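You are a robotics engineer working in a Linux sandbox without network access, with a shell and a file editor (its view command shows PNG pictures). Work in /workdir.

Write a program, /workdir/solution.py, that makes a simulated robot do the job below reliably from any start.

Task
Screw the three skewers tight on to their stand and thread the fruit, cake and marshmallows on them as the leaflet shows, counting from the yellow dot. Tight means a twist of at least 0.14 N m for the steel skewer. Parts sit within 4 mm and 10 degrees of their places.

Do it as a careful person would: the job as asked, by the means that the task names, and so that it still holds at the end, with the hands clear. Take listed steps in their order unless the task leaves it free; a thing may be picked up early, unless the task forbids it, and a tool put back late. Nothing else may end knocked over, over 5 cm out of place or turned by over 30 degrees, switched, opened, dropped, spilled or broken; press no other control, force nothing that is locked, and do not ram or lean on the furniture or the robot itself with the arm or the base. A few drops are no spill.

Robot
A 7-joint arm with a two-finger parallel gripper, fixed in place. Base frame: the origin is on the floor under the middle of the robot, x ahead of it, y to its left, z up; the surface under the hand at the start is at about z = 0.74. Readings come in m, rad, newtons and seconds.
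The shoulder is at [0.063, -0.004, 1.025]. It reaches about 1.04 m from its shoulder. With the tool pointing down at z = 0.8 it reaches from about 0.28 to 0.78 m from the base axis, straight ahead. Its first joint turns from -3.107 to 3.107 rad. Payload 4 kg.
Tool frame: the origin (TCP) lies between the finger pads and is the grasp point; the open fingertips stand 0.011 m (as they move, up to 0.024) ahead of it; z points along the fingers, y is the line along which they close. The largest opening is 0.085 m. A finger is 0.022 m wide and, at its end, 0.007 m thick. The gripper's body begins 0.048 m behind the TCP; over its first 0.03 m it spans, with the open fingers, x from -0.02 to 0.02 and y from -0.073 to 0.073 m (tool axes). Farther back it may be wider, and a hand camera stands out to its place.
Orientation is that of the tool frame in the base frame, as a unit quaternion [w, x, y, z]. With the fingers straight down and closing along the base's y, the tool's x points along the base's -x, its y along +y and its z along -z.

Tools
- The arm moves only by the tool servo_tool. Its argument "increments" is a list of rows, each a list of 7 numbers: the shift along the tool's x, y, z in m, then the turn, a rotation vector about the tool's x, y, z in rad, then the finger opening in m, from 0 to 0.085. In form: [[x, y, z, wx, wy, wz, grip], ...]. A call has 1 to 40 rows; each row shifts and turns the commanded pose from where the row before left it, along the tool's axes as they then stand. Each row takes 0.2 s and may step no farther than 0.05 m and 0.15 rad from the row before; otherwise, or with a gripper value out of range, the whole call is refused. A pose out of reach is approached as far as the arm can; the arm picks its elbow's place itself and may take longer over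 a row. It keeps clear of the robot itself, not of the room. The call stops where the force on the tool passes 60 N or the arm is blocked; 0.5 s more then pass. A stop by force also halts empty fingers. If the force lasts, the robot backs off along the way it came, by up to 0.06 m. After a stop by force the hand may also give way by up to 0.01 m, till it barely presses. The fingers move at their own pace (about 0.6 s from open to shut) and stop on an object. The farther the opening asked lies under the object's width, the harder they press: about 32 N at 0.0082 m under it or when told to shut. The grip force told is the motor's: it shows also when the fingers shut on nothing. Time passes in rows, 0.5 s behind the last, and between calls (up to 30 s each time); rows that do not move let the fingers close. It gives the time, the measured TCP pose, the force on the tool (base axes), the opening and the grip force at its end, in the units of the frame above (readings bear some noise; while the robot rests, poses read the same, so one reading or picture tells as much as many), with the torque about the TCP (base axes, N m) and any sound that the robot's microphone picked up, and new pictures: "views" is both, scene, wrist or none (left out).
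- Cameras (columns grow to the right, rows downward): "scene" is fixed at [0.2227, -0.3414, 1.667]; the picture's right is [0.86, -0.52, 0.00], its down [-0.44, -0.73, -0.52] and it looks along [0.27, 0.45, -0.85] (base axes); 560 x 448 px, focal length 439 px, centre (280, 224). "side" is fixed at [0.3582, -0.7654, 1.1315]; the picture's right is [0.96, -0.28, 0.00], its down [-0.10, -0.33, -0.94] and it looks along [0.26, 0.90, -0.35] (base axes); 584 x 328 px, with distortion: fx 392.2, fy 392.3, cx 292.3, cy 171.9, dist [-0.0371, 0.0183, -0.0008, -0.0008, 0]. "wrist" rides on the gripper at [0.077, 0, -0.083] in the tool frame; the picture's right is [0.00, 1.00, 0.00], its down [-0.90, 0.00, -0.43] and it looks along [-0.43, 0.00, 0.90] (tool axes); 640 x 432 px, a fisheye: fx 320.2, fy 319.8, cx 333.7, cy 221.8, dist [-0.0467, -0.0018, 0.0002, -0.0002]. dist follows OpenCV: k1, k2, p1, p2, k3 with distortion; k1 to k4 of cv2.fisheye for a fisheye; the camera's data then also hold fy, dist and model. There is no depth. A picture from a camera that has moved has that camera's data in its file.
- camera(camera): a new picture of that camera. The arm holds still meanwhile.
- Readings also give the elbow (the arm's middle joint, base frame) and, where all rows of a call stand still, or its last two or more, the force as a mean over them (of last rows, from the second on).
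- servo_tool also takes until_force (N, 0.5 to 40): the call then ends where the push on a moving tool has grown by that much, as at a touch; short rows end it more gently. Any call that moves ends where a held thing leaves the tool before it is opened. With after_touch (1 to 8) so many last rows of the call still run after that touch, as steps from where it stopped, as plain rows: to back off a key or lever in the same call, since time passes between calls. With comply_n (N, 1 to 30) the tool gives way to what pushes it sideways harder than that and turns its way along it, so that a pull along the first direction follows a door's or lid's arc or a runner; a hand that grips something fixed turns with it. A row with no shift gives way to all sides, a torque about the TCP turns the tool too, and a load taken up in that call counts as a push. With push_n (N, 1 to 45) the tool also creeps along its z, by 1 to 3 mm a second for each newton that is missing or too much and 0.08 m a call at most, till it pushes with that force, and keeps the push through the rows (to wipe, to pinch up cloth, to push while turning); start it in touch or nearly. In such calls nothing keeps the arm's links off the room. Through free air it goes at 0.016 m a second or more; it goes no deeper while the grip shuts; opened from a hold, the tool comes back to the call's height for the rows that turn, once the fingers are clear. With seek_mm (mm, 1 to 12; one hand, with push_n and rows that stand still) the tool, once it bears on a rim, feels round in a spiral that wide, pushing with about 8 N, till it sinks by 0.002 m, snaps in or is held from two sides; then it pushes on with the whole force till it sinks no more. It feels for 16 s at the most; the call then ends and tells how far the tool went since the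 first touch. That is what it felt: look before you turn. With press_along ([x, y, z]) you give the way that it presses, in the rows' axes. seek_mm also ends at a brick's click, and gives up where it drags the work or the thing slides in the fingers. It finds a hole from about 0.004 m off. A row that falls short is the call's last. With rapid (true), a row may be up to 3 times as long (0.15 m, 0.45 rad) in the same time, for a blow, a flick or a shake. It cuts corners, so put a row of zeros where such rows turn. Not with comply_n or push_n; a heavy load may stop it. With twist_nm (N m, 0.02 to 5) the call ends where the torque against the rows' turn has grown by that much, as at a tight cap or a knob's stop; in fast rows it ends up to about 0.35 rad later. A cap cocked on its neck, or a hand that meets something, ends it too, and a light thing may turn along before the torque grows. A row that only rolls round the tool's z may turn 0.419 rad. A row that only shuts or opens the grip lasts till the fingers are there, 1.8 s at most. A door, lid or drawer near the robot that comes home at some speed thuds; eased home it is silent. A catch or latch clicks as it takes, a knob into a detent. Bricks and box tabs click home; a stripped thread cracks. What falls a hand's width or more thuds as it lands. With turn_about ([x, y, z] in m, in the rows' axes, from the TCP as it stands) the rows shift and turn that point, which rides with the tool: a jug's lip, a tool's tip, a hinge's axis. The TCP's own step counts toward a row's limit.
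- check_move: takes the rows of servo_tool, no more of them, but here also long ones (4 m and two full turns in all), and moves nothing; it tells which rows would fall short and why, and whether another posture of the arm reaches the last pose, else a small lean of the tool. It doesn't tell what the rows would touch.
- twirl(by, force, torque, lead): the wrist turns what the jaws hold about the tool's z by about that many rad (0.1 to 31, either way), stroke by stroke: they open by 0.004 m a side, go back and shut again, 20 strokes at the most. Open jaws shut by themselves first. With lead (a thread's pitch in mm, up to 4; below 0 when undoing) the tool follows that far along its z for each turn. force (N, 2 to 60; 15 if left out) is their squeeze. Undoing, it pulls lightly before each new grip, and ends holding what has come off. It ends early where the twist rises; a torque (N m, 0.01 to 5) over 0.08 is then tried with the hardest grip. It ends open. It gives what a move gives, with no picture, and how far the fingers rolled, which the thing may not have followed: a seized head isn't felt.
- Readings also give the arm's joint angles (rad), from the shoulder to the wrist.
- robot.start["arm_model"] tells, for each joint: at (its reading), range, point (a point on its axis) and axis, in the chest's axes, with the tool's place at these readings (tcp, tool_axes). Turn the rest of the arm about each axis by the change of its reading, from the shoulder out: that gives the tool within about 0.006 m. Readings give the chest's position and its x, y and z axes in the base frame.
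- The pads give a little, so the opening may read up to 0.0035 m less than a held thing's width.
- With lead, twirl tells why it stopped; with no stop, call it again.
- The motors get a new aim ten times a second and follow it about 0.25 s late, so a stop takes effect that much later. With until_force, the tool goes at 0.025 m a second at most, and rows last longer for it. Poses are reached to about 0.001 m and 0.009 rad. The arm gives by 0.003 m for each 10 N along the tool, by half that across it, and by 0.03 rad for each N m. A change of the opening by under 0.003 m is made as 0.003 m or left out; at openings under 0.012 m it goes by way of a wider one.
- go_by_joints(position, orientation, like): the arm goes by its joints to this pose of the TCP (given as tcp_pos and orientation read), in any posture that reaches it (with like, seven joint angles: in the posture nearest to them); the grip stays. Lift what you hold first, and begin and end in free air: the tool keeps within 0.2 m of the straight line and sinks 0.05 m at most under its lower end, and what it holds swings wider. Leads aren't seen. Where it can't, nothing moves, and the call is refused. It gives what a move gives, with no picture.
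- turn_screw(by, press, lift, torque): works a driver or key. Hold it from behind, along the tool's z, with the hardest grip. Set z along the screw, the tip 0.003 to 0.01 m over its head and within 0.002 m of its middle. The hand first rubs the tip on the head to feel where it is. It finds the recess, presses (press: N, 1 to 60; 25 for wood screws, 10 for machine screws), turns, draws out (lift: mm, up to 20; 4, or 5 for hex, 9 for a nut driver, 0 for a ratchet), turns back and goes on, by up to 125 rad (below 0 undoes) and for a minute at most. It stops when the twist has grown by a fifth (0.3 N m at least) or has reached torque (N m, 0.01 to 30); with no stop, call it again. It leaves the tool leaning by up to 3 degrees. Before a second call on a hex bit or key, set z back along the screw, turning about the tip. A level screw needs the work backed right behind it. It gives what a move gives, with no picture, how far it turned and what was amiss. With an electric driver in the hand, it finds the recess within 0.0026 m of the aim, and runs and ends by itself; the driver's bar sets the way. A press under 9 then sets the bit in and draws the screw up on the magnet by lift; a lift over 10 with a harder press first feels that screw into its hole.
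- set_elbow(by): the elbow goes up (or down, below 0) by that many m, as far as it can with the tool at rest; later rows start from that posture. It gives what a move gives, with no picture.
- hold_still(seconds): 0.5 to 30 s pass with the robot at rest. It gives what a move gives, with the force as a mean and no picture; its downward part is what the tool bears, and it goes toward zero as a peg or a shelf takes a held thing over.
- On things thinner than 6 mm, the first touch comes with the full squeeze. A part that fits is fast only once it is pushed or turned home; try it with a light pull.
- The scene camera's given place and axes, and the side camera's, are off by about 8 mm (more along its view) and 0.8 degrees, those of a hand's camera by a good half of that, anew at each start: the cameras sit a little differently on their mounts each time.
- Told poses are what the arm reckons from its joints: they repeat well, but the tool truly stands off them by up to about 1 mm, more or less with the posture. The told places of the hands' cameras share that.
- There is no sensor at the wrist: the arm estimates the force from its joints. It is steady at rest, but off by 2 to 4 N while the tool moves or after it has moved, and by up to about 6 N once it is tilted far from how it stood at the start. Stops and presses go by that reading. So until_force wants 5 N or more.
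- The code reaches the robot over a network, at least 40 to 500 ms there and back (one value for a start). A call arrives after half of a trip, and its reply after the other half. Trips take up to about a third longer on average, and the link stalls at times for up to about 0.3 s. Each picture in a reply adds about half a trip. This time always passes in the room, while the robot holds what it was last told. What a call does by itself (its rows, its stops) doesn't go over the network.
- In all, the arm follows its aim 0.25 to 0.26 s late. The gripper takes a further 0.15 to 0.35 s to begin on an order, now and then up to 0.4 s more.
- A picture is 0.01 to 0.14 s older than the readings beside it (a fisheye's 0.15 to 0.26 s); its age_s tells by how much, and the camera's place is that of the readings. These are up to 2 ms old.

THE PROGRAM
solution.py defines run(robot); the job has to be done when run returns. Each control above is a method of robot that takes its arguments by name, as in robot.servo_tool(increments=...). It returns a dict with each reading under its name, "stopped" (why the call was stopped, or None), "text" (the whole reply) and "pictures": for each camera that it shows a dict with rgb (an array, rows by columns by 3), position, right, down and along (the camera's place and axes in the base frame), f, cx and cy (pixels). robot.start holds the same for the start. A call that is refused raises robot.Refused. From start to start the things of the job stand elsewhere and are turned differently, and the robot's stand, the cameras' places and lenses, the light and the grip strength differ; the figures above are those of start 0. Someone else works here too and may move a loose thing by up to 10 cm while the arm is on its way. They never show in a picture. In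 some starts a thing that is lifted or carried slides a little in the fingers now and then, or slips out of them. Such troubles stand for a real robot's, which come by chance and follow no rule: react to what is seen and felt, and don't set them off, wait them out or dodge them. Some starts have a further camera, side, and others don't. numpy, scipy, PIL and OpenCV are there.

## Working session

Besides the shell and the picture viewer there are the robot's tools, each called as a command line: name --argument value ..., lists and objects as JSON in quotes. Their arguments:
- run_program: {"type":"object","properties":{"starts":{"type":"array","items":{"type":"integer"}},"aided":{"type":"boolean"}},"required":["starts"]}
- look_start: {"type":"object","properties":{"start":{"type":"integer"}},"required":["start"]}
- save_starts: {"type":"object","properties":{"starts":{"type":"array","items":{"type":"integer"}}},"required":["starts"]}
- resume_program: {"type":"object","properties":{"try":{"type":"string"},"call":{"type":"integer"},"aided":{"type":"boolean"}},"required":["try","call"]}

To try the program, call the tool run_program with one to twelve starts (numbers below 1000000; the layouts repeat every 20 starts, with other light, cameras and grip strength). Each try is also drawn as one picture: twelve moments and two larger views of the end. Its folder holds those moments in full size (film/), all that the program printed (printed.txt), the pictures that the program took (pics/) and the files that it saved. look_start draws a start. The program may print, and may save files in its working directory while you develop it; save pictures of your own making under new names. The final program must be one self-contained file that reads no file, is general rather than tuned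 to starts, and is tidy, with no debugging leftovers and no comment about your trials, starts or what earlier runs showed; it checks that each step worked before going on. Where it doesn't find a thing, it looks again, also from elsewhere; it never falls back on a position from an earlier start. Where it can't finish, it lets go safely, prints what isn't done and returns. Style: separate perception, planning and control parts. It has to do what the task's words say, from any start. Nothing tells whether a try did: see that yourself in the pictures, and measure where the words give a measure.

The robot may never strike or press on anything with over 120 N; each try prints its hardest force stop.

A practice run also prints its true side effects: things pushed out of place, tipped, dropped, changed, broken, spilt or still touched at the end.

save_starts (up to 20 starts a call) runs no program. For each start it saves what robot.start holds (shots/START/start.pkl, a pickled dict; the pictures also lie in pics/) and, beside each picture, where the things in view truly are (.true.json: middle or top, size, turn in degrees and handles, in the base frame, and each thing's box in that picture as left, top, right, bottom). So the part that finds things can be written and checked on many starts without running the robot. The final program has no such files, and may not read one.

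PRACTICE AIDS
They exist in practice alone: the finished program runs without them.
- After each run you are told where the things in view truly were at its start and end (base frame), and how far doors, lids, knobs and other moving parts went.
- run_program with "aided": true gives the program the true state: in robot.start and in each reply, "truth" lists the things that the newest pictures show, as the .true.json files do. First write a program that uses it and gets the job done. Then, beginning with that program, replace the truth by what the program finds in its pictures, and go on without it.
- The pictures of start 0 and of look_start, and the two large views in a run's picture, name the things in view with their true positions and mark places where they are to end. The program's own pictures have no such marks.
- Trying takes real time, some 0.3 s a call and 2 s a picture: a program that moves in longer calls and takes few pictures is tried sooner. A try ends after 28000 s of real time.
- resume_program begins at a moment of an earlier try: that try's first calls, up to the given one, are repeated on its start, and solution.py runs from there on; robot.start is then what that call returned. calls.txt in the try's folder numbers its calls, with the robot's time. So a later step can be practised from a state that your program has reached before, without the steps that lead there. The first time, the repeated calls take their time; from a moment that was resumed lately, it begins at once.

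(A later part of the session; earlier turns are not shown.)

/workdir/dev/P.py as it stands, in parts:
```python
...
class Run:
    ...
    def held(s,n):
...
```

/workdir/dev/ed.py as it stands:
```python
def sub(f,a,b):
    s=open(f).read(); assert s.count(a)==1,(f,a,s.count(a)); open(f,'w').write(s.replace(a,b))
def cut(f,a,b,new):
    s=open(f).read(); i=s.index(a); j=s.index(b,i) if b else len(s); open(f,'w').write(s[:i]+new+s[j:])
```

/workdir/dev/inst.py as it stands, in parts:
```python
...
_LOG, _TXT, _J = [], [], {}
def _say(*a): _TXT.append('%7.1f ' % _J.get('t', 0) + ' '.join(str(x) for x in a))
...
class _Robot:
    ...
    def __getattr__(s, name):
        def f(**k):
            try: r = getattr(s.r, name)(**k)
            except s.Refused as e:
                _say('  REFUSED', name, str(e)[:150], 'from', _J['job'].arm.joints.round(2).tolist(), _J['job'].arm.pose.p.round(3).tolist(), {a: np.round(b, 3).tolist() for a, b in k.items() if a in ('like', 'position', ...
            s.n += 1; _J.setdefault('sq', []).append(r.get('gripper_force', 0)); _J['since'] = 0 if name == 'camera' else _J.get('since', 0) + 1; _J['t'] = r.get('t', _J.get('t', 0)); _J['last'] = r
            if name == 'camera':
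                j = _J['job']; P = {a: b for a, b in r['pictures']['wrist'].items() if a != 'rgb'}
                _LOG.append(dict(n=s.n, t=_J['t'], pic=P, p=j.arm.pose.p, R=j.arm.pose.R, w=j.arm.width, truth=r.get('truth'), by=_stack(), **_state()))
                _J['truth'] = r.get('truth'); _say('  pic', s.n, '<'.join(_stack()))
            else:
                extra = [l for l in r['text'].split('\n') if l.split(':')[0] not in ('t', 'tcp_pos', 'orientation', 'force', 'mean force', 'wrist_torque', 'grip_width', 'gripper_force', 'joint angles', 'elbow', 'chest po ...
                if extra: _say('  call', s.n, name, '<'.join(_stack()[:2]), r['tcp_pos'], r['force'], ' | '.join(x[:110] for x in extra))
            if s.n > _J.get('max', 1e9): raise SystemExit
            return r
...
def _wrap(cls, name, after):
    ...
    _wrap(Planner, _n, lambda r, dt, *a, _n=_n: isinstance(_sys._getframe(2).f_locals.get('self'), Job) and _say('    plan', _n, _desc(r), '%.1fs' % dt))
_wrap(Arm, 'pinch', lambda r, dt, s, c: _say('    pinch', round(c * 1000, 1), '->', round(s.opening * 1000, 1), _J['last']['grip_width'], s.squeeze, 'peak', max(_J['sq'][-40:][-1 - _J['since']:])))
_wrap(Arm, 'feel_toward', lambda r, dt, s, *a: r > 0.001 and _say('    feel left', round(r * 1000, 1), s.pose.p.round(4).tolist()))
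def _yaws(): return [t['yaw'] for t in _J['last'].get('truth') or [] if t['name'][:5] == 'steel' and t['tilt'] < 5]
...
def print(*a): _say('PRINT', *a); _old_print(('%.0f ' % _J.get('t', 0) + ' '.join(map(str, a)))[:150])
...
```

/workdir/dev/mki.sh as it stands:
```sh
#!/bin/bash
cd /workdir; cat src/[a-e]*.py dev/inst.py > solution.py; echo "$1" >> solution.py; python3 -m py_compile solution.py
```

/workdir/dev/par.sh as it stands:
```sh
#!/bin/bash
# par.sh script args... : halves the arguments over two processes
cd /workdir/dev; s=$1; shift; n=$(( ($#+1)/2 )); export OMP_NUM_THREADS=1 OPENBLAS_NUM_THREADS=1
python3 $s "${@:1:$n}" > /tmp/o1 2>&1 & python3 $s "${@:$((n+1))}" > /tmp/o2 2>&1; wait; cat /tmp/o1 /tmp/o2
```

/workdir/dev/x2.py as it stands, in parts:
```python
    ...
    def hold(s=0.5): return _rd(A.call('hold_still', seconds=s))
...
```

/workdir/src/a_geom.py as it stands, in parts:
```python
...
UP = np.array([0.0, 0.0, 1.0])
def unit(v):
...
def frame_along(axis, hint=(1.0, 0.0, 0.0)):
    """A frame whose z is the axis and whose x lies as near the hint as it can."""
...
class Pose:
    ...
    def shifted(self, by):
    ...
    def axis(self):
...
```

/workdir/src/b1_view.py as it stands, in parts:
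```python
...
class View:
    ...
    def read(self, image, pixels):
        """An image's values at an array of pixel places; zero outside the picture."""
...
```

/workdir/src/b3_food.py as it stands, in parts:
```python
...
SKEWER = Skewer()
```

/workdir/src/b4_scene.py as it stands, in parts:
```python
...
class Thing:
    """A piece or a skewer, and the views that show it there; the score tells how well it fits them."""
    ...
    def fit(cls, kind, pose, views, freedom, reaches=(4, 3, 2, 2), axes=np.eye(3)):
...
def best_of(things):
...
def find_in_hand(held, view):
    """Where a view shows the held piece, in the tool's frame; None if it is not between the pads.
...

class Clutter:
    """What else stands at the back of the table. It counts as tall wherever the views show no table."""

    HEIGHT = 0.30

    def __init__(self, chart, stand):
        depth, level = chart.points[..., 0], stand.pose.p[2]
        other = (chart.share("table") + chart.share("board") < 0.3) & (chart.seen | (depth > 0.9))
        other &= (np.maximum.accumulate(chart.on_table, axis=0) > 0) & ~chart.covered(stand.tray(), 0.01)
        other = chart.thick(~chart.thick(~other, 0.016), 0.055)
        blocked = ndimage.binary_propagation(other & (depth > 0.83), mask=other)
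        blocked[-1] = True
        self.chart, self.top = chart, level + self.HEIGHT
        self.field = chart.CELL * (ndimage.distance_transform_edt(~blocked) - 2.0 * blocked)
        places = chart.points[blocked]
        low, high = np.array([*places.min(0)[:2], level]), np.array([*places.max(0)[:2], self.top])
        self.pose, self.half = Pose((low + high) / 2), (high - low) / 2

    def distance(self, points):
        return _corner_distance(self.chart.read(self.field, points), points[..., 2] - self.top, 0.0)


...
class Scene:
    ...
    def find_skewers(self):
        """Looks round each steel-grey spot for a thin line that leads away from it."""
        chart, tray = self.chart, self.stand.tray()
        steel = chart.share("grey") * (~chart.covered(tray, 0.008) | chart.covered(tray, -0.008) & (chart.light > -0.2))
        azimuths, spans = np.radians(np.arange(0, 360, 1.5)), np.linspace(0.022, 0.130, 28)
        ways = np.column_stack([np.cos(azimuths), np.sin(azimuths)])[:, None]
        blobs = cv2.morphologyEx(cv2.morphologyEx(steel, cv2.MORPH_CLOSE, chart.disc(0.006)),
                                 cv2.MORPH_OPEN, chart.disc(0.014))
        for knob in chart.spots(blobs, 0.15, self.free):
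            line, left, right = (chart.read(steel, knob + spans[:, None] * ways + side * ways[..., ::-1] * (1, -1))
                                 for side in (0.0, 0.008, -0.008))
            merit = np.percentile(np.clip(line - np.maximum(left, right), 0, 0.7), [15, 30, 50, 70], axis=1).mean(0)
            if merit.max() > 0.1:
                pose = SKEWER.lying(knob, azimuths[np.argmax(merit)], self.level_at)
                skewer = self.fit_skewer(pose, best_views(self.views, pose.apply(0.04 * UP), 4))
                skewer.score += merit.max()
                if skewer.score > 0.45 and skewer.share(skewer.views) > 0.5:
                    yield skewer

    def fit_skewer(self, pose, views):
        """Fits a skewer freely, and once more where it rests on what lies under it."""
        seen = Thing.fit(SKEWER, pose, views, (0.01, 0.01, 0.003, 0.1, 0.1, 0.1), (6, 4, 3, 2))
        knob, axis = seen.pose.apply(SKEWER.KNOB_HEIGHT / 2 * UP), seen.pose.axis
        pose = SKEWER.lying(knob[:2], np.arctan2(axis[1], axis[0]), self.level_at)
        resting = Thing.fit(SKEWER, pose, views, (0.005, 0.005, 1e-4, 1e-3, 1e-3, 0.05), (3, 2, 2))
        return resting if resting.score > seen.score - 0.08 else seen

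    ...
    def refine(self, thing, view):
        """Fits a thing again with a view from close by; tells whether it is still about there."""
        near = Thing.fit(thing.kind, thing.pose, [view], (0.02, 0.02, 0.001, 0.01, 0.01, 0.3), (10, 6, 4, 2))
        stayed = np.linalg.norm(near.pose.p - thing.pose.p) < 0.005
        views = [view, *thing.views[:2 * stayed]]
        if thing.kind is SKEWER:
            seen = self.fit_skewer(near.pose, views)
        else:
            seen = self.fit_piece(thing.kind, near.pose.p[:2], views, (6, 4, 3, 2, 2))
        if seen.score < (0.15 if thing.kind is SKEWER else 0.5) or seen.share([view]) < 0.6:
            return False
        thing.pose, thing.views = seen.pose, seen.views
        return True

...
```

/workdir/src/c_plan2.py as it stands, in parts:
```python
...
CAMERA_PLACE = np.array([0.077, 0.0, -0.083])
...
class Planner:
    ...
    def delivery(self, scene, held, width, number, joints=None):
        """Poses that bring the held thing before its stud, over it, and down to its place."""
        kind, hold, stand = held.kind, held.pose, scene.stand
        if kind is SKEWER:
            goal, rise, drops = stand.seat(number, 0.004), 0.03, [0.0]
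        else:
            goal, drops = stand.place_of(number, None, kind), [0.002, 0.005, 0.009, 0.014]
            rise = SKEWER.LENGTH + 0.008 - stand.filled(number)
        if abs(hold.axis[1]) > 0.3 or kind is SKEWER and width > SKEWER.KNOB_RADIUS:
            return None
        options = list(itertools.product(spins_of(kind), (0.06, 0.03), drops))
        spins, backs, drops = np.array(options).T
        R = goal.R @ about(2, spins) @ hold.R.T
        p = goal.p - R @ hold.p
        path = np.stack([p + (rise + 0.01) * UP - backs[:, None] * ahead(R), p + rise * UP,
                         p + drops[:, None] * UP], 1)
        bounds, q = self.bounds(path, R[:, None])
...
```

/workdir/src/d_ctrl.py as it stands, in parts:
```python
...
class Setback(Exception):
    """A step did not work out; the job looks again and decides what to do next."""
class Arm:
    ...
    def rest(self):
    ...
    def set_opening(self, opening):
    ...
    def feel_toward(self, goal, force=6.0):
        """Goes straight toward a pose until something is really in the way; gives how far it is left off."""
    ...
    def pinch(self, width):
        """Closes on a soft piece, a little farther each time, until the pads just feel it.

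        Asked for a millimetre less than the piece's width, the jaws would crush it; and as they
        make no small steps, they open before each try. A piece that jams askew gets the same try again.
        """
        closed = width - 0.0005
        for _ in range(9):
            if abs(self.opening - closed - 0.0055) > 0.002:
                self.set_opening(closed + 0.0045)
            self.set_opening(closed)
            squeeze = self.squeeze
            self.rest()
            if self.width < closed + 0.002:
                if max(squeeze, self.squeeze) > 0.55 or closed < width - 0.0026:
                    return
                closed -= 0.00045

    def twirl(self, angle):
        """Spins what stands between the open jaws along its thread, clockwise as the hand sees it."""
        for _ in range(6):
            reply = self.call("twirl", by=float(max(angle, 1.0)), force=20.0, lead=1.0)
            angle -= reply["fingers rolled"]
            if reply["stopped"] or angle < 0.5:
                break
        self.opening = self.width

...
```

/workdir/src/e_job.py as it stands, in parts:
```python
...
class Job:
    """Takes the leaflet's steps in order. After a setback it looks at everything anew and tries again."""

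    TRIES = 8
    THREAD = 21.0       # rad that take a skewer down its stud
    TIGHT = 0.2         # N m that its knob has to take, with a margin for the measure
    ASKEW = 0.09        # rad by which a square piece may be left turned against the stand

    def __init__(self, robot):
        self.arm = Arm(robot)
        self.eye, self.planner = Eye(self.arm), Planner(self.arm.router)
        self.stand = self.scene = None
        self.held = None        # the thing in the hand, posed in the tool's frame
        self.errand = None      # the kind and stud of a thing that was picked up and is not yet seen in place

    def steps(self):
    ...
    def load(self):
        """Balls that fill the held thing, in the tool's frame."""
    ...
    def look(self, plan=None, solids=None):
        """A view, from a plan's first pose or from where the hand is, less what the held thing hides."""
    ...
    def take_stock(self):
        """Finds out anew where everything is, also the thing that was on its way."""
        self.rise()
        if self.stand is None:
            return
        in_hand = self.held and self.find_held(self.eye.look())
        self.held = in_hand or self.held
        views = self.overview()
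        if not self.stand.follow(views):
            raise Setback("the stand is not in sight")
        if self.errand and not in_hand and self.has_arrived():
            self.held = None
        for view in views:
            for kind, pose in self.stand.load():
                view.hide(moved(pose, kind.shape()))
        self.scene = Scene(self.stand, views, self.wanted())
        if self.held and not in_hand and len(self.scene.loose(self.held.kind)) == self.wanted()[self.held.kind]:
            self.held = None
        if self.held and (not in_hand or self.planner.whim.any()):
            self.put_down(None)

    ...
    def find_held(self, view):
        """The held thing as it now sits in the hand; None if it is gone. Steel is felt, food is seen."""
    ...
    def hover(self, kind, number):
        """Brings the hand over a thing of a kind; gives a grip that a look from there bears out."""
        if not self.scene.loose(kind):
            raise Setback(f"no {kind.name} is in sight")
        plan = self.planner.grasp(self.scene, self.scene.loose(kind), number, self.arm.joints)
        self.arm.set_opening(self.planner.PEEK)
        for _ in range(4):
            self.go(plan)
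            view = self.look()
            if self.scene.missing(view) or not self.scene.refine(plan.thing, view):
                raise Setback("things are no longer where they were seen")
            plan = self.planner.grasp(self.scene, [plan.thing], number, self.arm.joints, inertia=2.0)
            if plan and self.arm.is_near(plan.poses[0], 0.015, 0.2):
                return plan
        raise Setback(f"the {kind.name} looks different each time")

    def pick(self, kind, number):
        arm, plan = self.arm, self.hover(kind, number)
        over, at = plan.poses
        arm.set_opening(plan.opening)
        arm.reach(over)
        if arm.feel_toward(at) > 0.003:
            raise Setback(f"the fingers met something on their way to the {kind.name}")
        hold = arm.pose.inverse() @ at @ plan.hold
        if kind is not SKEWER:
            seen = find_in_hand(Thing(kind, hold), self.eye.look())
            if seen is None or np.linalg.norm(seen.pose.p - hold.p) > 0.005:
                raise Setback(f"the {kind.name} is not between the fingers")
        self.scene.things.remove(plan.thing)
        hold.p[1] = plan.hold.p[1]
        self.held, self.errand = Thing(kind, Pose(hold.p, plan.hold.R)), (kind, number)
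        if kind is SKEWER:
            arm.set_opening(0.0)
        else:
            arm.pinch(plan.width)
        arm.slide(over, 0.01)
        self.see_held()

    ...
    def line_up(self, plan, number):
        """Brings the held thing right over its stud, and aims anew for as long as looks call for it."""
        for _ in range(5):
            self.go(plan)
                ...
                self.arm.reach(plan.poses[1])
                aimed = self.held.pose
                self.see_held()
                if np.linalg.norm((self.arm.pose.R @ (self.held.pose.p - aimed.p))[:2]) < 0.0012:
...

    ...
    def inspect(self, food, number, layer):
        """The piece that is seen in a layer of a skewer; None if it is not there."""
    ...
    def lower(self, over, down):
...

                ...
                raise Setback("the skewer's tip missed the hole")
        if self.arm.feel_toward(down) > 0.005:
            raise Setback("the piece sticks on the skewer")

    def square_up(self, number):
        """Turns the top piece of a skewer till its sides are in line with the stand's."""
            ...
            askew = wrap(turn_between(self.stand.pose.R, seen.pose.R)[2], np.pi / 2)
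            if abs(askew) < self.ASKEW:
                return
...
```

```bash
cd /workdir && cat > /tmp/e2.py <<'E'
exec(open('/workdir/dev/ed.py').read())
f='src/b4_scene.py'
sub(f,'''        """Fits a skewer freely, and once more where it rests on what lies under it."""
        seen = Thing.fit(SKEWER, pose, views, (0.01, 0.01, 0.003, 0.1, 0.1, 0.1), (6, 4, 3, 2))
''','''        """Fits a skewer from places along and beside its rod, and once more resting on what lies under it."""
        tries = []
        for along, aside in itertools.product(0.008 * np.arange(-3, 4), (0.0, -0.005, 0.005)):
            guess = pose.shifted(frame_along(pose.axis, UP) @ (0.0, aside, along))
            tries.append(Thing.fit(SKEWER, guess, views[:2], (0.01, 0.01, 0.002, 0.03, 0.03, 0.1), (7, 4, 2)))
            tries[-1].score -= 2 * np.linalg.norm(tries[-1].pose.p - pose.p)
        seen = Thing.fit(SKEWER, best_of(tries).pose, views, (0.01, 0.01, 0.003, 0.1, 0.1, 0.1), (5, 3, 2))
''')
sub(f,"seen.score < (0.15 if thing.kind is SKEWER else 0.5)","seen.score < (0.3 if thing.kind is SKEWER else 0.5)")
f='src/c_plan2.py'
sub(f,"if abs(hold.axis[1]) > 0.3 or kind is SKEWER and width > SKEWER.KNOB_RADIUS:","if hold.axis[0] < -0.15 or abs(hold.axis[1]) > 0.3 or kind is SKEWER and width > SKEWER.KNOB_RADIUS:")
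f='src/d_ctrl.py'
cut(f,'        closed = width - 0.0005\n','    def twirl','''        closed = width - 0.0004
        for _ in range(16):
            if abs(self.opening - closed - 0.0055) > 0.002:
                self.set_opening(closed + 0.0045)
            self.set_opening(closed)
            squeeze = self.squeeze
            self.rest()
            squeeze = max(squeeze, self.squeeze)
            if self.width < closed + 0.002:
                if squeeze > 0.55 or closed < width - 0.0026:
                    return
                closed -= 0.00033 if squeeze < 0.25 else 0.00012

''')
f='src/e_job.py'
sub(f,"if self.held and (not in_hand or self.planner.whim.any()):","if self.held and (not in_hand or self.held.kind is SKEWER or self.planner.whim.any()):")
sub(f,'''            seen = find_in_hand(Thing(kind, hold), self.eye.look())
            if seen is None or np.linalg.norm(seen.pose.p - hold.p) > 0.005:
''','''            seen = find_in_hand(Thing(kind, hold), self.eye.look())
            if seen is None or shift_in_hand(hold, seen.pose) > 0.005:
''')
cut(f,'        aimed = self.held.pose\n        for height in sorted','        if self.arm.feel_toward(down) > 0.005','''        past_tip = over.shifted(-0.018 * UP)
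        for pose in (past_tip, Pose(down.p + 0.03 * UP, down.R))[:1 + (down.p[2] + 0.03 < past_tip.p[2])]:
            self.arm.feel_toward(pose)
            seen = self.find_held(self.eye.look())
            if seen and shift_in_hand(self.held.pose, seen.pose) < 0.006:
                self.held = seen
            elif seen and pose is past_tip:
                self.held = seen
                raise Setback("the skewer's tip missed the hole")
            else:
                return
''')
f='src/b4_scene.py'
sub(f,'''class Clutter:''','''def shift_in_hand(before, after):
    """How far a thing has moved in the tool's frame, across the camera's line of sight."""
    return np.linalg.norm(np.cross(after.p - before.p, unit(before.p - CAMERA_PLACE)))


class Clutter:''')
E
python3 /tmp/e2.py; grep -n "hand marshmallow" runs/025_start*/dev.txt | awk -F"," '{print}' | grep -E "0\.[34][0-9]?, " | cut -c1-220; grep -n "PRINT" runs/025_start*/dev.txt | cut -c1-150
```

```text
runs/025_start10/dev.txt:343: 1983.6     hand marshmallow ('d', [-0.0, 0.2, -0.0], [0.0, -0.6, -0.0], 1.12, [('err', [-0.4, -0.5, 0.3], 'yaw', 160.0, 'tilt', 0)], 'tilt 1') f 0.0 0.0s
runs/025_start10/dev.txt:346: 2002.0     hand marshmallow ('d', [-0.1, 0.4, -0.0], [0.1, -0.0, 0.2], 0.95, [('err', [-0.6, -0.7, -0.1], 'yaw', 161.0, 'tilt', 1)], 'tilt 0') f 1.0 0.0s
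runs/025_start10/dev.txt:349: 2011.3     hand marshmallow ('d', [-0.2, 0.1, -0.2], [-0.0, -0.1, -0.0], 0.83, [('err', [-0.2, 0.3, -0.1], 'yaw', 131.0, 'tilt', 1)], 'tilt 0') f 0.7 0.0s
runs/025_start10/dev.txt:353: 2017.9     hand marshmallow ('d', [0.6, -0.2, 0.5], [-0.0, 0.3, -0.0], 0.9, [('err', [0.3, 0.5, 0.1], 'yaw', 131.0, 'tilt', 1)], 'tilt 0') f 1.2 0.0s
runs/025_start10/dev.txt:357: 2028.4     hand marshmallow ('d', [-4.9, 0.3, -4.8], [0.2, 0.6, 0.1], 0.31, [], 'tilt 1') f 0.1 0.2s
runs/025_start10/dev.txt:380: 2112.5     hand marshmallow ('d', [0.1, 0.4, 0.1], [-0.0, 0.6, 0.0], 0.84, [('err', [-0.4, -1.1, -0.0], 'yaw', 51.0, 'tilt', 0)], 'tilt 1') f 0.1 0.0s
runs/025_start10/dev.txt:383: 2122.2     hand marshmallow ('d', [0.4, 0.6, 0.4], [0.3, 0.0, 0.2], 0.98, [('err', [0.3, -0.6, -0.7], 'yaw', 51.0, 'tilt', 0)], 'tilt 0') f 0.7 0.0s
runs/025_start10/dev.txt:386: 2128.7     hand marshmallow ('d', [-0.0, -0.2, -0.0], [-0.1, 0.2, -0.0], 0.9, [('err', [-0.3, 0.4, -0.2], 'yaw', 36.0, 'tilt', 0)], 'tilt 0') f 1.2 0.0s
runs/025_start10/dev.txt:392: 2136.8     hand marshmallow ('d', [-0.4, 0.6, -0.3], [0.0, 0.1, -0.0], 0.83, [('err', [-0.8, 0.2, 0.5], 'yaw', 37.0, 'tilt', 1)], 'tilt 0') f 0.8 0.0s
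runs/025_start10/dev.txt:395: 2142.1     hand marshmallow ('d', [-1.6, 0.0, -0.7], [0.1, -18.0, 0.1], 0.42, [('err', [-2.0, 0.4, -0.4], 'yaw', 37.0, 'tilt', 0)], 'tilt 18') f 0.8 0.2s
runs/025_start10/dev.txt:484: 2423.9     hand marshmallow ('d', [-0.2, 0.7, -0.2], [-0.2, 0.5, -0.1], 0.79, [('err', [0.2, -0.3, 0.3], 'yaw', -51.0, 'tilt', 0)], 'tilt 1') f 0.0 0.0s
runs/025_start10/dev.txt:490: 2448.4     hand marshmallow ('d', [1.0, -0.6, 0.7], [-0.4, 0.3, -0.2], 0.78, [('err', [-0.6, 0.5, -0.5], 'yaw', -156.0, 'tilt', 0)], 'tilt 1') f 1.3 0.0s
runs/025_start10/dev.txt:494: 2455.8     hand marshmallow ('d', [-0.4, -0.1, -0.3], [0.1, 0.1, 0.0], 0.94, [('err', [-1.1, 0.3, -0.2], 'yaw', -156.0, 'tilt', 1)], 'tilt 0') f 1.0 0.0s
runs/025_start20/dev.txt:288: 1245.8     hand marshmallow ('d', [0.5, 0.8, 0.4], [-0.3, -0.1, -0.3], 0.69, [], 'tilt 1') f 0.9 0.3s
runs/025_start20/dev.txt:291: 1254.7     hand marshmallow ('d', [-0.2, -0.3, -0.2], [-0.2, 0.1, -0.2], 0.65, [], 'tilt 0') f 0.9 0.3s
runs/025_start20/dev.txt:295: 1257.8     hand marshmallow ('d', [0.3, -0.5, 0.2], [-0.9, 0.0, -0.7], 0.51, [], 'tilt 1') f 0.9 0.3s
runs/025_start20/dev.txt:297: 1260.8     hand marshmallow ('d', [-0.0, 0.4, 0.0], [-0.4, 0.0, -0.4], 0.63, [('err', [2.0, -1.7, 0.6], 'yaw', -55.0, 'tilt', 1)], 'tilt 2') f 0.5 0.3s
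runs/025_start20/dev.txt:299: 1266.3     hand marshmallow ('d', [0.1, -0.6, 0.1], [-0.2, -0.0, -0.1], 0.35, [], 'tilt 2') f 0.0 0.3s
runs/025_start20/dev.txt:318: 1333.5     hand marshmallow ('d', [0.4, -0.2, 0.3], [0.0, 0.0, 0.0], 0.91, [('err', [2.4, -1.4, 0.2], 'yaw', 51.0, 'tilt', 1)], 'tilt 0') f 0.7 0.0s
runs/025_start20/dev.txt:412: 1535.5     hand marshmallow ('d', [0.3, 0.4, 0.2], [-0.0, 0.1, 0.0], 0.91, [('err', [1.0, -0.8, 0.5], 'yaw', 176.0, 'tilt', 0)], 'tilt 0') f 0.0 0.0s
runs/025_start20/dev.txt:415: 1546.2     hand marshmallow ('d', [0.6, -0.2, 0.5], [-0.1, -0.2, 0.0], 0.99, [('err', [1.0, -0.4, 0.1], 'yaw', 176.0, 'tilt', 0)], 'tilt 0') f 1.5 0.0s
runs/025_start20/dev.txt:424: 1562.3     hand marshmallow ('d', [-0.2, -0.3, -0.1], [0.2, -0.2, 0.1], 0.9, [('err', [1.6, -0.0, 0.8], 'yaw', -79.0, 'tilt', 0)], 'tilt 0') f 1.1 0.0s
runs/025_start20/dev.txt:427: 1565.4     hand marshmallow ('d', [0.3, 0.7, 0.4], [0.3, -2.1, 0.2], 0.75, [('err', [2.2, -0.2, 1.4], 'yaw', -80.0, 'tilt', 0)], 'tilt 3') f 0.8 0.2s
runs/025_start4/dev.txt:390: 1787.6     hand marshmallow ('d', [-0.2, -0.1, -0.2], [0.3, -0.6, 0.3], 0.78, [('err', [-0.1, 0.8, 0.2], 'yaw', -45.0, 'tilt', 0)], 'tilt 1') f 0.0 0.0s
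runs/025_start4/dev.txt:396: 1807.6     hand marshmallow ('d', [-1.1, 0.0, -0.9], [0.3, -0.1, 0.3], 0.97, [('err', [-0.3, -0.1, -0.0], 'yaw', -105.0, 'tilt', 1)], 'tilt 0') f 0.6 0.0s
runs/025_start4/dev.txt:400: 1813.6     hand marshmallow ('d', [0.4, -0.3, 0.4], [-0.1, 0.3, -0.1], 0.88, [('err', [-0.2, 0.1, 0.0], 'yaw', -105.0, 'tilt', 1)], 'tilt 0') f 0.8 0.0s
runs/025_start4/dev.txt:402: 1816.8     hand marshmallow ('d', [-0.3, -0.4, -0.2], [-0.0, -0.3, -0.1], 0.8, [('err', [-0.5, 0.8, 3.1], 'yaw', -105.0, 'tilt', 6)], 'tilt 0') f 0.3 0.0s
runs/025_start4/dev.txt:404: 1822.4     hand marshmallow ('d', [-6.2, 0.1, -0.3], [0.6, -2.3, 0.7], 0.43, [('err', [-4.3, 2.7, 26.6], 'yaw', -123.0, 'tilt', 0)], 'tilt 3') f 0.1 0.3s
runs/025_start4/dev.txt:431: 1903.0     hand marshmallow ('d', [0.1, -0.1, 0.1], [0.4, 0.1, 0.2], 0.9, [('err', [-0.3, 0.3, 0.2], 'yaw', 88.0, 'tilt', 0)], 'tilt 1') f 1.2 0.0s
runs/025_start4/dev.txt:434: 1911.5     hand marshmallow ('d', [0.9, -0.5, 0.8], [-0.2, 0.4, -0.1], 0.9, [('err', [-0.5, 0.6, -0.6], 'yaw', 148.0, 'tilt', 0)], 'tilt 0') f 1.1 0.0s
runs/025_start4/dev.txt:438: 1916.6     hand marshmallow ('d', [-0.2, -0.3, -0.1], [-0.0, 0.1, -0.0], 0.82, [('err', [-0.3, 0.4, -0.4], 'yaw', 148.0, 'tilt', 1)], 'tilt 0') f 1.4 0.0s
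runs/025_start4/dev.txt:440: 1919.8     hand marshmallow ('d', [0.0, 0.1, 0.0], [-0.0, -0.0, -0.1], 0.8, [('err', [-0.1, 0.4, 0.3], 'yaw', 148.0, 'tilt', 0)], 'tilt 0') f 1.4 0.0s
runs/025_start4/dev.txt:442: 1924.2     hand marshmallow ('d', [-0.1, 0.2, -0.1], [-0.3, -0.2, -0.2], 0.49, [('err', [0.0, 0.6, 0.8], 'yaw', 148.0, 'tilt', 0)], 'tilt 1') f 0.9 0.2s
runs/025_start4/dev.txt:629: 2564.6     hand marshmallow ('d', [-0.1, 0.0, -0.1], [0.2, 0.5, 0.1], 0.77, [('err', [-0.4, 0.8, 0.5], 'yaw', -47.0, 'tilt', 0)], 'tilt 1') f 0.0 0.0s
runs/025_start4/dev.txt:632: 2576.3     hand marshmallow ('d', [0.4, 0.1, 0.3], [0.2, -0.1, 0.1], 1.0, [('err', [0.9, 0.8, 0.3], 'yaw', -47.0, 'tilt', 0)], 'tilt 0') f 1.6 0.0s
runs/025_start4/dev.txt:639: 2591.4     hand marshmallow ('d', [-0.1, 0.2, -0.1], [-0.1, -0.0, -0.1], 0.82, [('err', [-0.3, 0.0, 0.8], 'yaw', -106.0, 'tilt', 0)], 'tilt 0') f 1.2 0.0s
runs/025_start4/dev.txt:644: 2598.4     hand marshmallow ('d', [0.4, 0.3, 0.3], [-0.1, -0.1, -0.0], 0.38, [], 'tilt 0') f 0.1 0.2s
runs/025_start6/dev.txt:247: 1177.9     hand marshmallow ('d', [-0.3, 0.3, -0.3], [0.2, -0.5, 0.1], 1.05, [('err', [-1.0, -0.3, 0.0], 'yaw', -167.0, 'tilt', 0)], 'tilt 1') f 0.1 0.0s
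runs/025_start6/dev.txt:253: 1211.3     hand marshmallow ('d', [-0.0, -0.3, -0.0], [-0.1, -0.4, -0.2], 0.89, [('err', [-0.4, 0.1, -0.1], 'yaw', -165.0, 'tilt', 0)], 'tilt 0') f 0.5 0.0s
runs/025_start6/dev.txt:257: 1217.7     hand marshmallow ('d', [-0.0, 0.2, 0.0], [-0.1, 0.1, -0.1], 0.95, [('err', [-0.4, 0.3, -0.3], 'yaw', -166.0, 'tilt', 1)], 'tilt 0') f 0.6 0.0s
runs/025_start6/dev.txt:270: 1267.1     hand marshmallow ('d', [-0.0, 0.5, -0.1], [0.4, 0.5, 0.3], 0.98, [('err', [-1.0, -0.5, 0.7], 'yaw', -94.0, 'tilt', 0)], 'tilt 1') f 0.1 0.0s
runs/025_start6/dev.txt:273: 1274.5     hand marshmallow ('d', [-0.2, -0.2, -0.2], [0.1, 0.3, 0.1], 0.85, [('err', [-1.0, -0.5, -0.2], 'yaw', -94.0, 'tilt', 1)], 'tilt 0') f 0.9 0.0s
runs/025_start6/dev.txt:276: 1278.1     hand marshmallow ('d', [0.2, 0.7, 0.1], [0.8, 0.5, 0.5], 0.92, [('err', [-0.3, -0.5, -0.1], 'yaw', -124.0, 'tilt', 1)], 'tilt 1') f 1.2 0.0s
runs/025_start6/dev.txt:282: 1283.8     hand marshmallow ('d', [-0.2, -0.1, -0.2], [0.1, 0.2, 0.1], 0.82, [('err', [-1.2, -0.3, -0.3], 'yaw', -124.0, 'tilt', 1)], 'tilt 0') f 0.6 0.0s
runs/025_start6/dev.txt:284: 1287.8     hand marshmallow ('d', [-0.3, -0.4, -0.2], [-1.5, -8.3, -1.2], 0.32, [('err', [-1.6, -0.1, 1.9], 'yaw', -125.0, 'tilt', 1)], 'tilt 8') f 0.7 0.3s
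runs/025_start6/dev.txt:384: 1553.2     hand marshmallow ('d', [0.3, 0.4, 0.1], [0.5, 0.2, 0.3], 0.83, [('err', [-1.0, -0.2, 0.6], 'yaw', 107.0, 'tilt', 0)], 'tilt 1') f 0.0 0.0s
runs/025_start6/dev.txt:387: 1560.9     hand marshmallow ('d', [0.3, 0.5, 0.2], [0.4, 0.1, 0.2], 0.96, [('err', [-0.9, 0.2, 0.5], 'yaw', 106.0, 'tilt', 0)], 'tilt 0') f 1.2 0.0s
runs/025_start6/dev.txt:390: 1567.1     hand marshmallow ('d', [-0.2, -0.4, -0.1], [0.1, 0.2, 0.1], 0.96, [('err', [-0.5, 0.5, 0.2], 'yaw', 136.0, 'tilt', 1)], 'tilt 0') f 0.5 0.0s
runs/025_start6/dev.txt:399: 1576.2     hand marshmallow ('d', [2.2, -0.7, -4.9], [-0.0, 2.3, 0.1], 0.38, [('err', [-2.2, 0.6, 6.8], 'yaw', 136.0, 'tilt', 1)], 'tilt 2') f 0.9 0.2s
runs/025_start10/dev.txt:102:  885.2 PRINT set skewer 3 on its stud: the knob does not sink over the stud
runs/025_start10/dev.txt:136: 1125.8 PRINT set skewer 3 on its stud: the knob does not sink over the stud
runs/025_start10/dev.txt:157: 1228.4 PRINT set skewer 3 on its stud: the fingers met something on their way to the skewer
runs/025_start10/dev.txt:358: 2028.4 PRINT thread the marshmallow on skewer 3: the skewer's tip missed the hole
runs/025_start10/dev.txt:592: 2756.7 PRINT All three skewers are screwed on and threaded.
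runs/025_start20/dev.txt:109:  629.5 PRINT set skewer 3 on its stud: go_by_joints was refused: it found no way there; nothing moved
runs/025_start20/dev.txt:523: 1805.2 PRINT All three skewers are screwed on and threaded.
runs/025_start4/dev.txt:25:  107.9 PRINT set skewer 1 on its stud: the skewer is not in the hand
runs/025_start4/dev.txt:109:  690.3 PRINT set skewer 3 on its stud: things are no longer where they were seen
runs/025_start4/dev.txt:233: 1242.6 PRINT thread the melon on skewer 3: the melon is not between the fingers
runs/025_start4/dev.txt:252: 1313.2 PRINT thread the melon on skewer 3: the melon is not between the fingers
runs/025_start4/dev.txt:270: 1381.8 PRINT thread the melon on skewer 3: the melon is not between the fingers
runs/025_start4/dev.txt:288: 1449.5 PRINT thread the melon on skewer 3: the melon is not between the fingers
runs/025_start4/dev.txt:405: 1822.4 PRINT thread the marshmallow on skewer 3: the skewer's tip missed the hole
runs/025_start4/dev.txt:452: 1962.5 PRINT thread the melon on skewer 2: the melon is not between the fingers
runs/025_start4/dev.txt:471: 2027.9 PRINT thread the melon on skewer 2: the melon is not between the fingers
runs/025_start4/dev.txt:489: 2093.2 PRINT thread the melon on skewer 2: the melon is not between the fingers
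runs/025_start4/dev.txt:538: 2263.8 PRINT thread the cake on skewer 3: the stand is no longer where it was seen
runs/025_start4/dev.txt:556: 2326.2 PRINT thread the cake on skewer 3: the stand is no longer where it was seen
runs/025_start4/dev.txt:725: 2841.7 PRINT thread the pineapple on skewer 3: the pineapple is not between the fingers
runs/025_start4/dev.txt:762: 2934.1 PRINT All three skewers are screwed on and threaded.
runs/025_start6/dev.txt:499: 1811.3 PRINT All three skewers are screwed on and threaded.
```

```bash
cd /workdir && cat > /tmp/e3.py <<'E'
exec(open('/workdir/dev/ed.py').read())
f='src/e_job.py'
cut(f,'        past_tip = over.shifted(-0.018 * UP)\n','    def square_up','''        def slid(seen):
            return np.linalg.norm(seen.pose.p - self.held.pose.p) > 0.006

        self.arm.feel_toward(over.shifted(-0.018 * UP))
        seen = self.find_held(self.eye.look())
        if seen and slid(seen):
            self.held = seen
            raise Setback("the skewer's tip missed the hole")
        if seen and self.arm.pose.p[2] > down.p[2] + 0.04:
            self.arm.feel_toward(down.shifted(0.03 * UP))
            seen = self.find_held(self.eye.look())
        if seen and not slid(seen) and self.arm.feel_toward(down) > 0.005:
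            raise Setback("the piece sticks on the skewer")

''')
sub(f,'''            if seen is None or shift_in_hand(hold, seen.pose) > 0.005:
''','''            if seen is None or np.linalg.norm(np.cross(seen.pose.p - hold.p, unit(hold.p - CAMERA_PLACE))) > 0.005:
''')
cut('src/b4_scene.py','def shift_in_hand','class Clutter:','')
E
python3 /tmp/e3.py; cat dev/yaws.py; python3 dev/yaws.py 025_start4 025_start6 025_start10 025_start20 019_start5 019_start9 | cut -c1-200
```

```text
import pickle,sys,numpy as np
# time course of the true yaw of each square piece once it is on the stand
for name in sys.argv[1:]:
    L=pickle.load(open(f'/workdir/runs/{name}/log.pkl','rb')); H={}
    for l in L:
        if not l['stand']: continue
        (p,R),b,st=l['stand']; sy=np.degrees(np.arctan2(R[1,0],R[0,0]))
        for t in l['truth'] or []:
            if t['name'][:4] in('cake','pine'):
                q=(np.array(t['centre'])-p)@R; k=round(1-q[1]/0.08)
                if abs(q[0])<0.004 and abs(q[1]-0.08*(1-k))<0.004 and 0<=k<3 and 0.04<q[2]<0.155:
                    kind='cake' if t['name'][:4]=='cake' else 'pineapple'
                    if kind in st[k]:
                        y=round((t['yaw']-sy+45)%90-45); h=H.setdefault((k+1,kind),[])
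                        if not h or abs(h[-1][1]-y)>=2: h.append((int(l['t']),y,len(st[k])))
    print(name); [print('  ',k,h) for k,h in sorted(H.items())]
025_start4
   (1, 'cake') [(1115, -1, 1)]
   (1, 'pineapple') [(2536, 0, 4)]
   (2, 'cake') [(1727, 3, 2), (1766, -4, 2), (2200, -7, 2)]
   (2, 'pineapple') [(1172, -1, 1), (1212, 11, 1)]
   (3, 'cake') [(2474, -2, 3), (2669, 0, 3)]
   (3, 'pineapple') [(2932, 2, 5)]
025_start6
   (1, 'cake') [(902, 0, 1)]
   (1, 'pineapple') [(1536, 0, 4)]
   (2, 'cake') [(1157, 0, 2)]
   (2, 'pineapple') [(976, -1, 1)]
   (3, 'cake') [(1477, -1, 3)]
   (3, 'pineapple') [(1810, -2, 5)]
025_start10
   (1, 'cake') [(1646, 4, 1)]
   (1, 'pineapple') [(2403, 0, 4)]
   (2, 'cake') [(1958, 1, 2), (2227, 3, 2)]
   (2, 'pineapple') [(1714, 0, 1)]
   (3, 'cake') [(2328, -2, 3)]
   (3, 'pineapple') [(2754, -2, 5)]
025_start20
   (1, 'cake') [(952, 2, 1)]
   (1, 'pineapple') [(1514, 1, 4)]
   (2, 'cake') [(1260, 0, 2)]
   (2, 'pineapple') [(1027, -10, 1)]
   (3, 'cake') [(1464, -2, 3)]
   (3, 'pineapple') [(1803, 2, 5)]
019_start5
   (1, 'cake') [(896, -1, 1)]
   (1, 'pineapple') [(1826, 2, 4)]
   (2, 'cake') [(1427, 2, 2), (1700, 0, 2)]
   (2, 'pineapple') [(961, 1, 1)]
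   (3, 'cake') [(1769, 1, 3)]
019_start9
   (1, 'cake') [(1123, 0, 1)]
   (1, 'pineapple') [(1881, 6, 4)]
   (2, 'cake') [(1397, 0, 2), (1743, 2, 2)]
   (2, 'pineapple') [(1193, -1, 1)]
   (3, 'cake') [(1817, -1, 3)]
```

```bash
cd /workdir && awk '$1>=1700 && $1<=1790' runs/025_start4/dev.txt | sed -e "s/[(']//g" -e 's/, /,/g' -e 's/  */ /g' | cut -c1-150; python3 - <<'E'
import pickle,numpy as np
L=pickle.load(open('/workdir/runs/025_start4/log.pkl','rb'))
for l in L:
    if 1700<l['t']<2330:
        (p,R),b,st=l['stand']
        o=[(t['name'][:4],t['yaw'],t['tilt'],(((np.array(t['centre'])-p)@R)*1000).round(0).tolist()) for t in l['truth'] or [] if t['name'][:4]=='cake' and np.linalg.norm(((np.array(t['centre'])-p)@R)[:2])<0.01]
        if o and o!=globals().get('last'): print(int(l['t']),l['by'][:2],o)
        if o: last=o
E
```

```text
 1700.1 pic 844 see_held<line_up<thread
 1700.1 hand cake d,[-0.0,-0.1,-0.0],[0.3,0.0,-0.1],0.96,[err,[-0.5,0.2,-1.3],yaw,91.0,tilt,3)],tilt 0) f 0.2 0.0s
 1703.4 pic 847 lower<thread
 1703.4 hand cake d,[0.0,-0.3,0.0],[0.1,0.1,-0.0],1.02,[err,[0.1,0.3,-0.6],yaw,91.0,tilt,3)],tilt 0) f 0.6 0.0s
 1709.2 pic 850 lower<thread
 1709.2 hand cake d,[-0.6,0.3,-0.6],[0.3,0.1,-0.3],0.97,[err,[-1.7,0.7,2.6],yaw,92.0,tilt,0)],tilt 0) f 0.4 0.0s
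 1725.1 pic 858 inspect<has_arrived<release<thread
 1725.1 next cake 0.98,0.9,[-0.0,0.0,53.1],[-0.0,0.0,2.0],[err,[-0.6,0.9,0.0],yaw,93.0,tilt,0)])
 1725.1 STEP square the cake on skewer 2
 1727.8 pic 861 inspect<square_up
 1727.8 next cake 0.89,0.95,[0.1,0.1,53.0],[-0.0,0.0,9.6],[err,[-0.5,1.0,-0.0],yaw,93.0,tilt,0)])
 1729.5 plan at_top_piece az-0 lean55 roll0 cost 4.5 op43 at [0.622,0.151,0.822] 0.0s
 1737.1 pic 866 take_hold<square_up
 1737.1 stand d [0.8,0.2] 0.0 0.65
 1737.1 plan at_top_piece az-0 lean55 roll0 cost 4.4 op43 at [0.622,0.151,0.822] 0.0s
 1743.6 feel left 1.2 [0.6224,0.1481,0.8211]
 1751.4 pinch 28.0 -> 27.1 0.0271 1.4 peak 1.5
 1766.5 pic 885 inspect<square_up
 1766.5 next cake 0.88,0.95,[-0.3,0.2,53.0],[-0.0,0.0,-0.6],[err,[-0.2,0.3,-0.0],yaw,86.0,tilt,0)])
 1766.5 STEP thread the marshmallow on skewer 3
 1766.5 plan grasp az53 lean50 roll0 cost 0.9 op44 at [0.518,0.264,0.767] 2.2s
 1776.8 pic 889 hover<pick<fetch<thread
 1776.8 refine marshmallow True [0.524,0.271,0.753] tilt 0 [err,[0.3,0.9,0.2],yaw,-45.0,tilt,0)] 0.1s
 1776.8 plan grasp az52 lean50 roll-0 cost 0.7 op44 at [0.518,0.263,0.767] 2.2s
 1787.6 pic 895 pick<fetch<thread
 1787.6 hand marshmallow d,[-0.2,-0.1,-0.2],[0.3,-0.6,0.3],0.78,[err,[-0.1,0.8,0.2],yaw,-45.0,tilt,0)],tilt 1) f 0.0 0.0s
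1700 ['see_held', 'line_up'] [('cake', 91.0, 3, [1.0, 0.0, 200.0])]
1703 ['lower', 'thread'] [('cake', 91.0, 3, [-0.0, 0.0, 182.0])]
1709 ['lower', 'thread'] [('cake', 92.0, 0, [1.0, 0.0, 98.0])]
1725 ['inspect', 'has_arrived'] [('cake', 93.0, 0, [1.0, -1.0, 69.0])]
1766 ['inspect', 'square_up'] [('cake', 86.0, 0, [-0.0, -0.0, 69.0])]
2016 ['hover', 'pick'] [('cake', 86.0, 0, [0.0, -1.0, 69.0])]
2148 ['hover', 'pick'] [('cake', 86.0, 0, [-0.0, -0.0, 69.0])]
2200 ['lower', 'thread'] [('cake', 83.0, 0, [0.0, -1.0, 69.0])]
```

```bash
cd /workdir && cat > /tmp/e4.py <<'E'
exec(open('/workdir/dev/ed.py').read())
f='src/e_job.py'
sub(f,"    ASKEW = 0.09        # rad by which a square piece may be left turned against the stand\n","    ASKEW = (0.07, 0.07, 0.10, 0.13)    # rad by which a square piece may be left turned, look by look\n")
sub(f,'''        for _ in range(4):
            seen = self.inspect(food, number, len(under))''','''        for allowed in self.ASKEW:
            seen = self.inspect(food, number, len(under))''')
sub(f,"abs(askew) < self.ASKEW:","abs(askew) < allowed:")
f='dev/inst.py'
sub(f,"            if name == 'camera':\n","""            if name == 'hold_still' and _sys._getframe(2).f_code.co_name == 'pinch': _J.setdefault('cl', []).append('%.2f:%.1f/%.1f' % (_J['job'].arm.opening * 1000, _J['sq'][-2], _J['sq'][-1]))
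            if name == 'camera':
""")
cut(f,"_wrap(Arm, 'pinch'","_wrap(Arm, 'feel_toward'","_wrap(Arm, 'pinch', lambda r, dt, s, c: _say('    pinch', round(c * 1000, 1), ' '.join(_J.pop('cl', []))))\n")
E
python3 /tmp/e4.py; cat dev/mki.sh; dev/mki.sh ""; python3 -c "import ast;ast.parse(open('solution.py').read())"; (dev/par.sh t15.py 0 1 2 3 4 6 7 8 10 11 13 18 2>&1 | grep -E "start|skewer|MISS|EXTRA|Error" | sed 's/boards.*skewers//' | cut -c1-100)
```

```text
#!/bin/bash
cd /workdir; cat src/[a-e]*.py dev/inst.py > solution.py; echo "$1" >> solution.py; python3 -m py_compile solution.py
start 0 t 3.5 18  [1.37, 1.33, 0.92]
   skewer [0.762 0.072 0.749] [-0.9 -0.9 -0.5] tilt 95 95 dyaw 0 score 1.33
start 1 t 3.8 18  [1.49, 1.44, 1.43]
   skewer [ 0.489 -0.19   0.749] [-0.6  0.6 -0.5] tilt 95 95 dyaw 0 score 1.43
start 2 t 2.9 18  [1.46, 1.46, 1.12]
   skewer [ 0.823 -0.012  0.749] [-0.2  1.2 -0.5] tilt 95 95 dyaw 0 score 1.12
start 3 t 4.0 18  [1.46, 1.45, 1.34]
   skewer [ 0.712 -0.406  0.749] [-0.5 -1.5 -0.5] tilt 95 95 dyaw 0 score 1.34
start 4 t 4.4 18  [1.37, 1.34, 1.2]
   skewer [0.728 0.077 0.749] [-0.   0.  -0.5] tilt 95 95 dyaw 0 score 1.34
start 6 t 3.6 18  [1.46, 1.14, 0.92]
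   skewer [0.699 0.166 0.749] [-0.7  0.  -0.5] tilt 95 95 dyaw 0 score 1.46
start 7 t 3.4 18  [1.56, 1.38, 1.36]
   skewer [ 0.731 -0.073  0.749] [ 0.5 -0.5 -0.5] tilt 95 95 dyaw 0 score 1.38
start 8 t 3.2 18  [1.48, 1.46, 1.34]
   skewer [ 0.44  -0.082  0.749] [-0.3  0.3 -0.5] tilt 95 95 dyaw 0 score 1.46
start 10 t 3.4 18  [1.5, 1.45, 1.31]
   skewer [ 0.75  -0.629  0.755] [-1.6  3.2  2.1] tilt 90 90 dyaw 0 score 1.31
start 11 t 3.3 18  [1.51, 1.49, 1.37]
   skewer [ 0.424 -0.358  0.749] [ 0.6 -0.1 -0.5] tilt 95 95 dyaw 0 score 1.51
start 13 t 2.9 18  [1.5, 1.44, 1.37]
   skewer [ 0.757 -0.287  0.749] [-2.  -0.4 -0.5] tilt 95 95 dyaw 0 score 1.37
start 18 t 2.6 18  [1.53, 1.49, 1.44]
   skewer [0.453 0.182 0.749] [-1.2  0.1  2.1] tilt 94 95 dyaw 0 score 1.53
```

```bash
cd /workdir && sed -i 's/if skewer.score > 0.45 and skewer.share/if skewer.score > 0.6 and skewer.share/' src/b4_scene.py && dev/mki.sh ""
```

```text
(no output)
```

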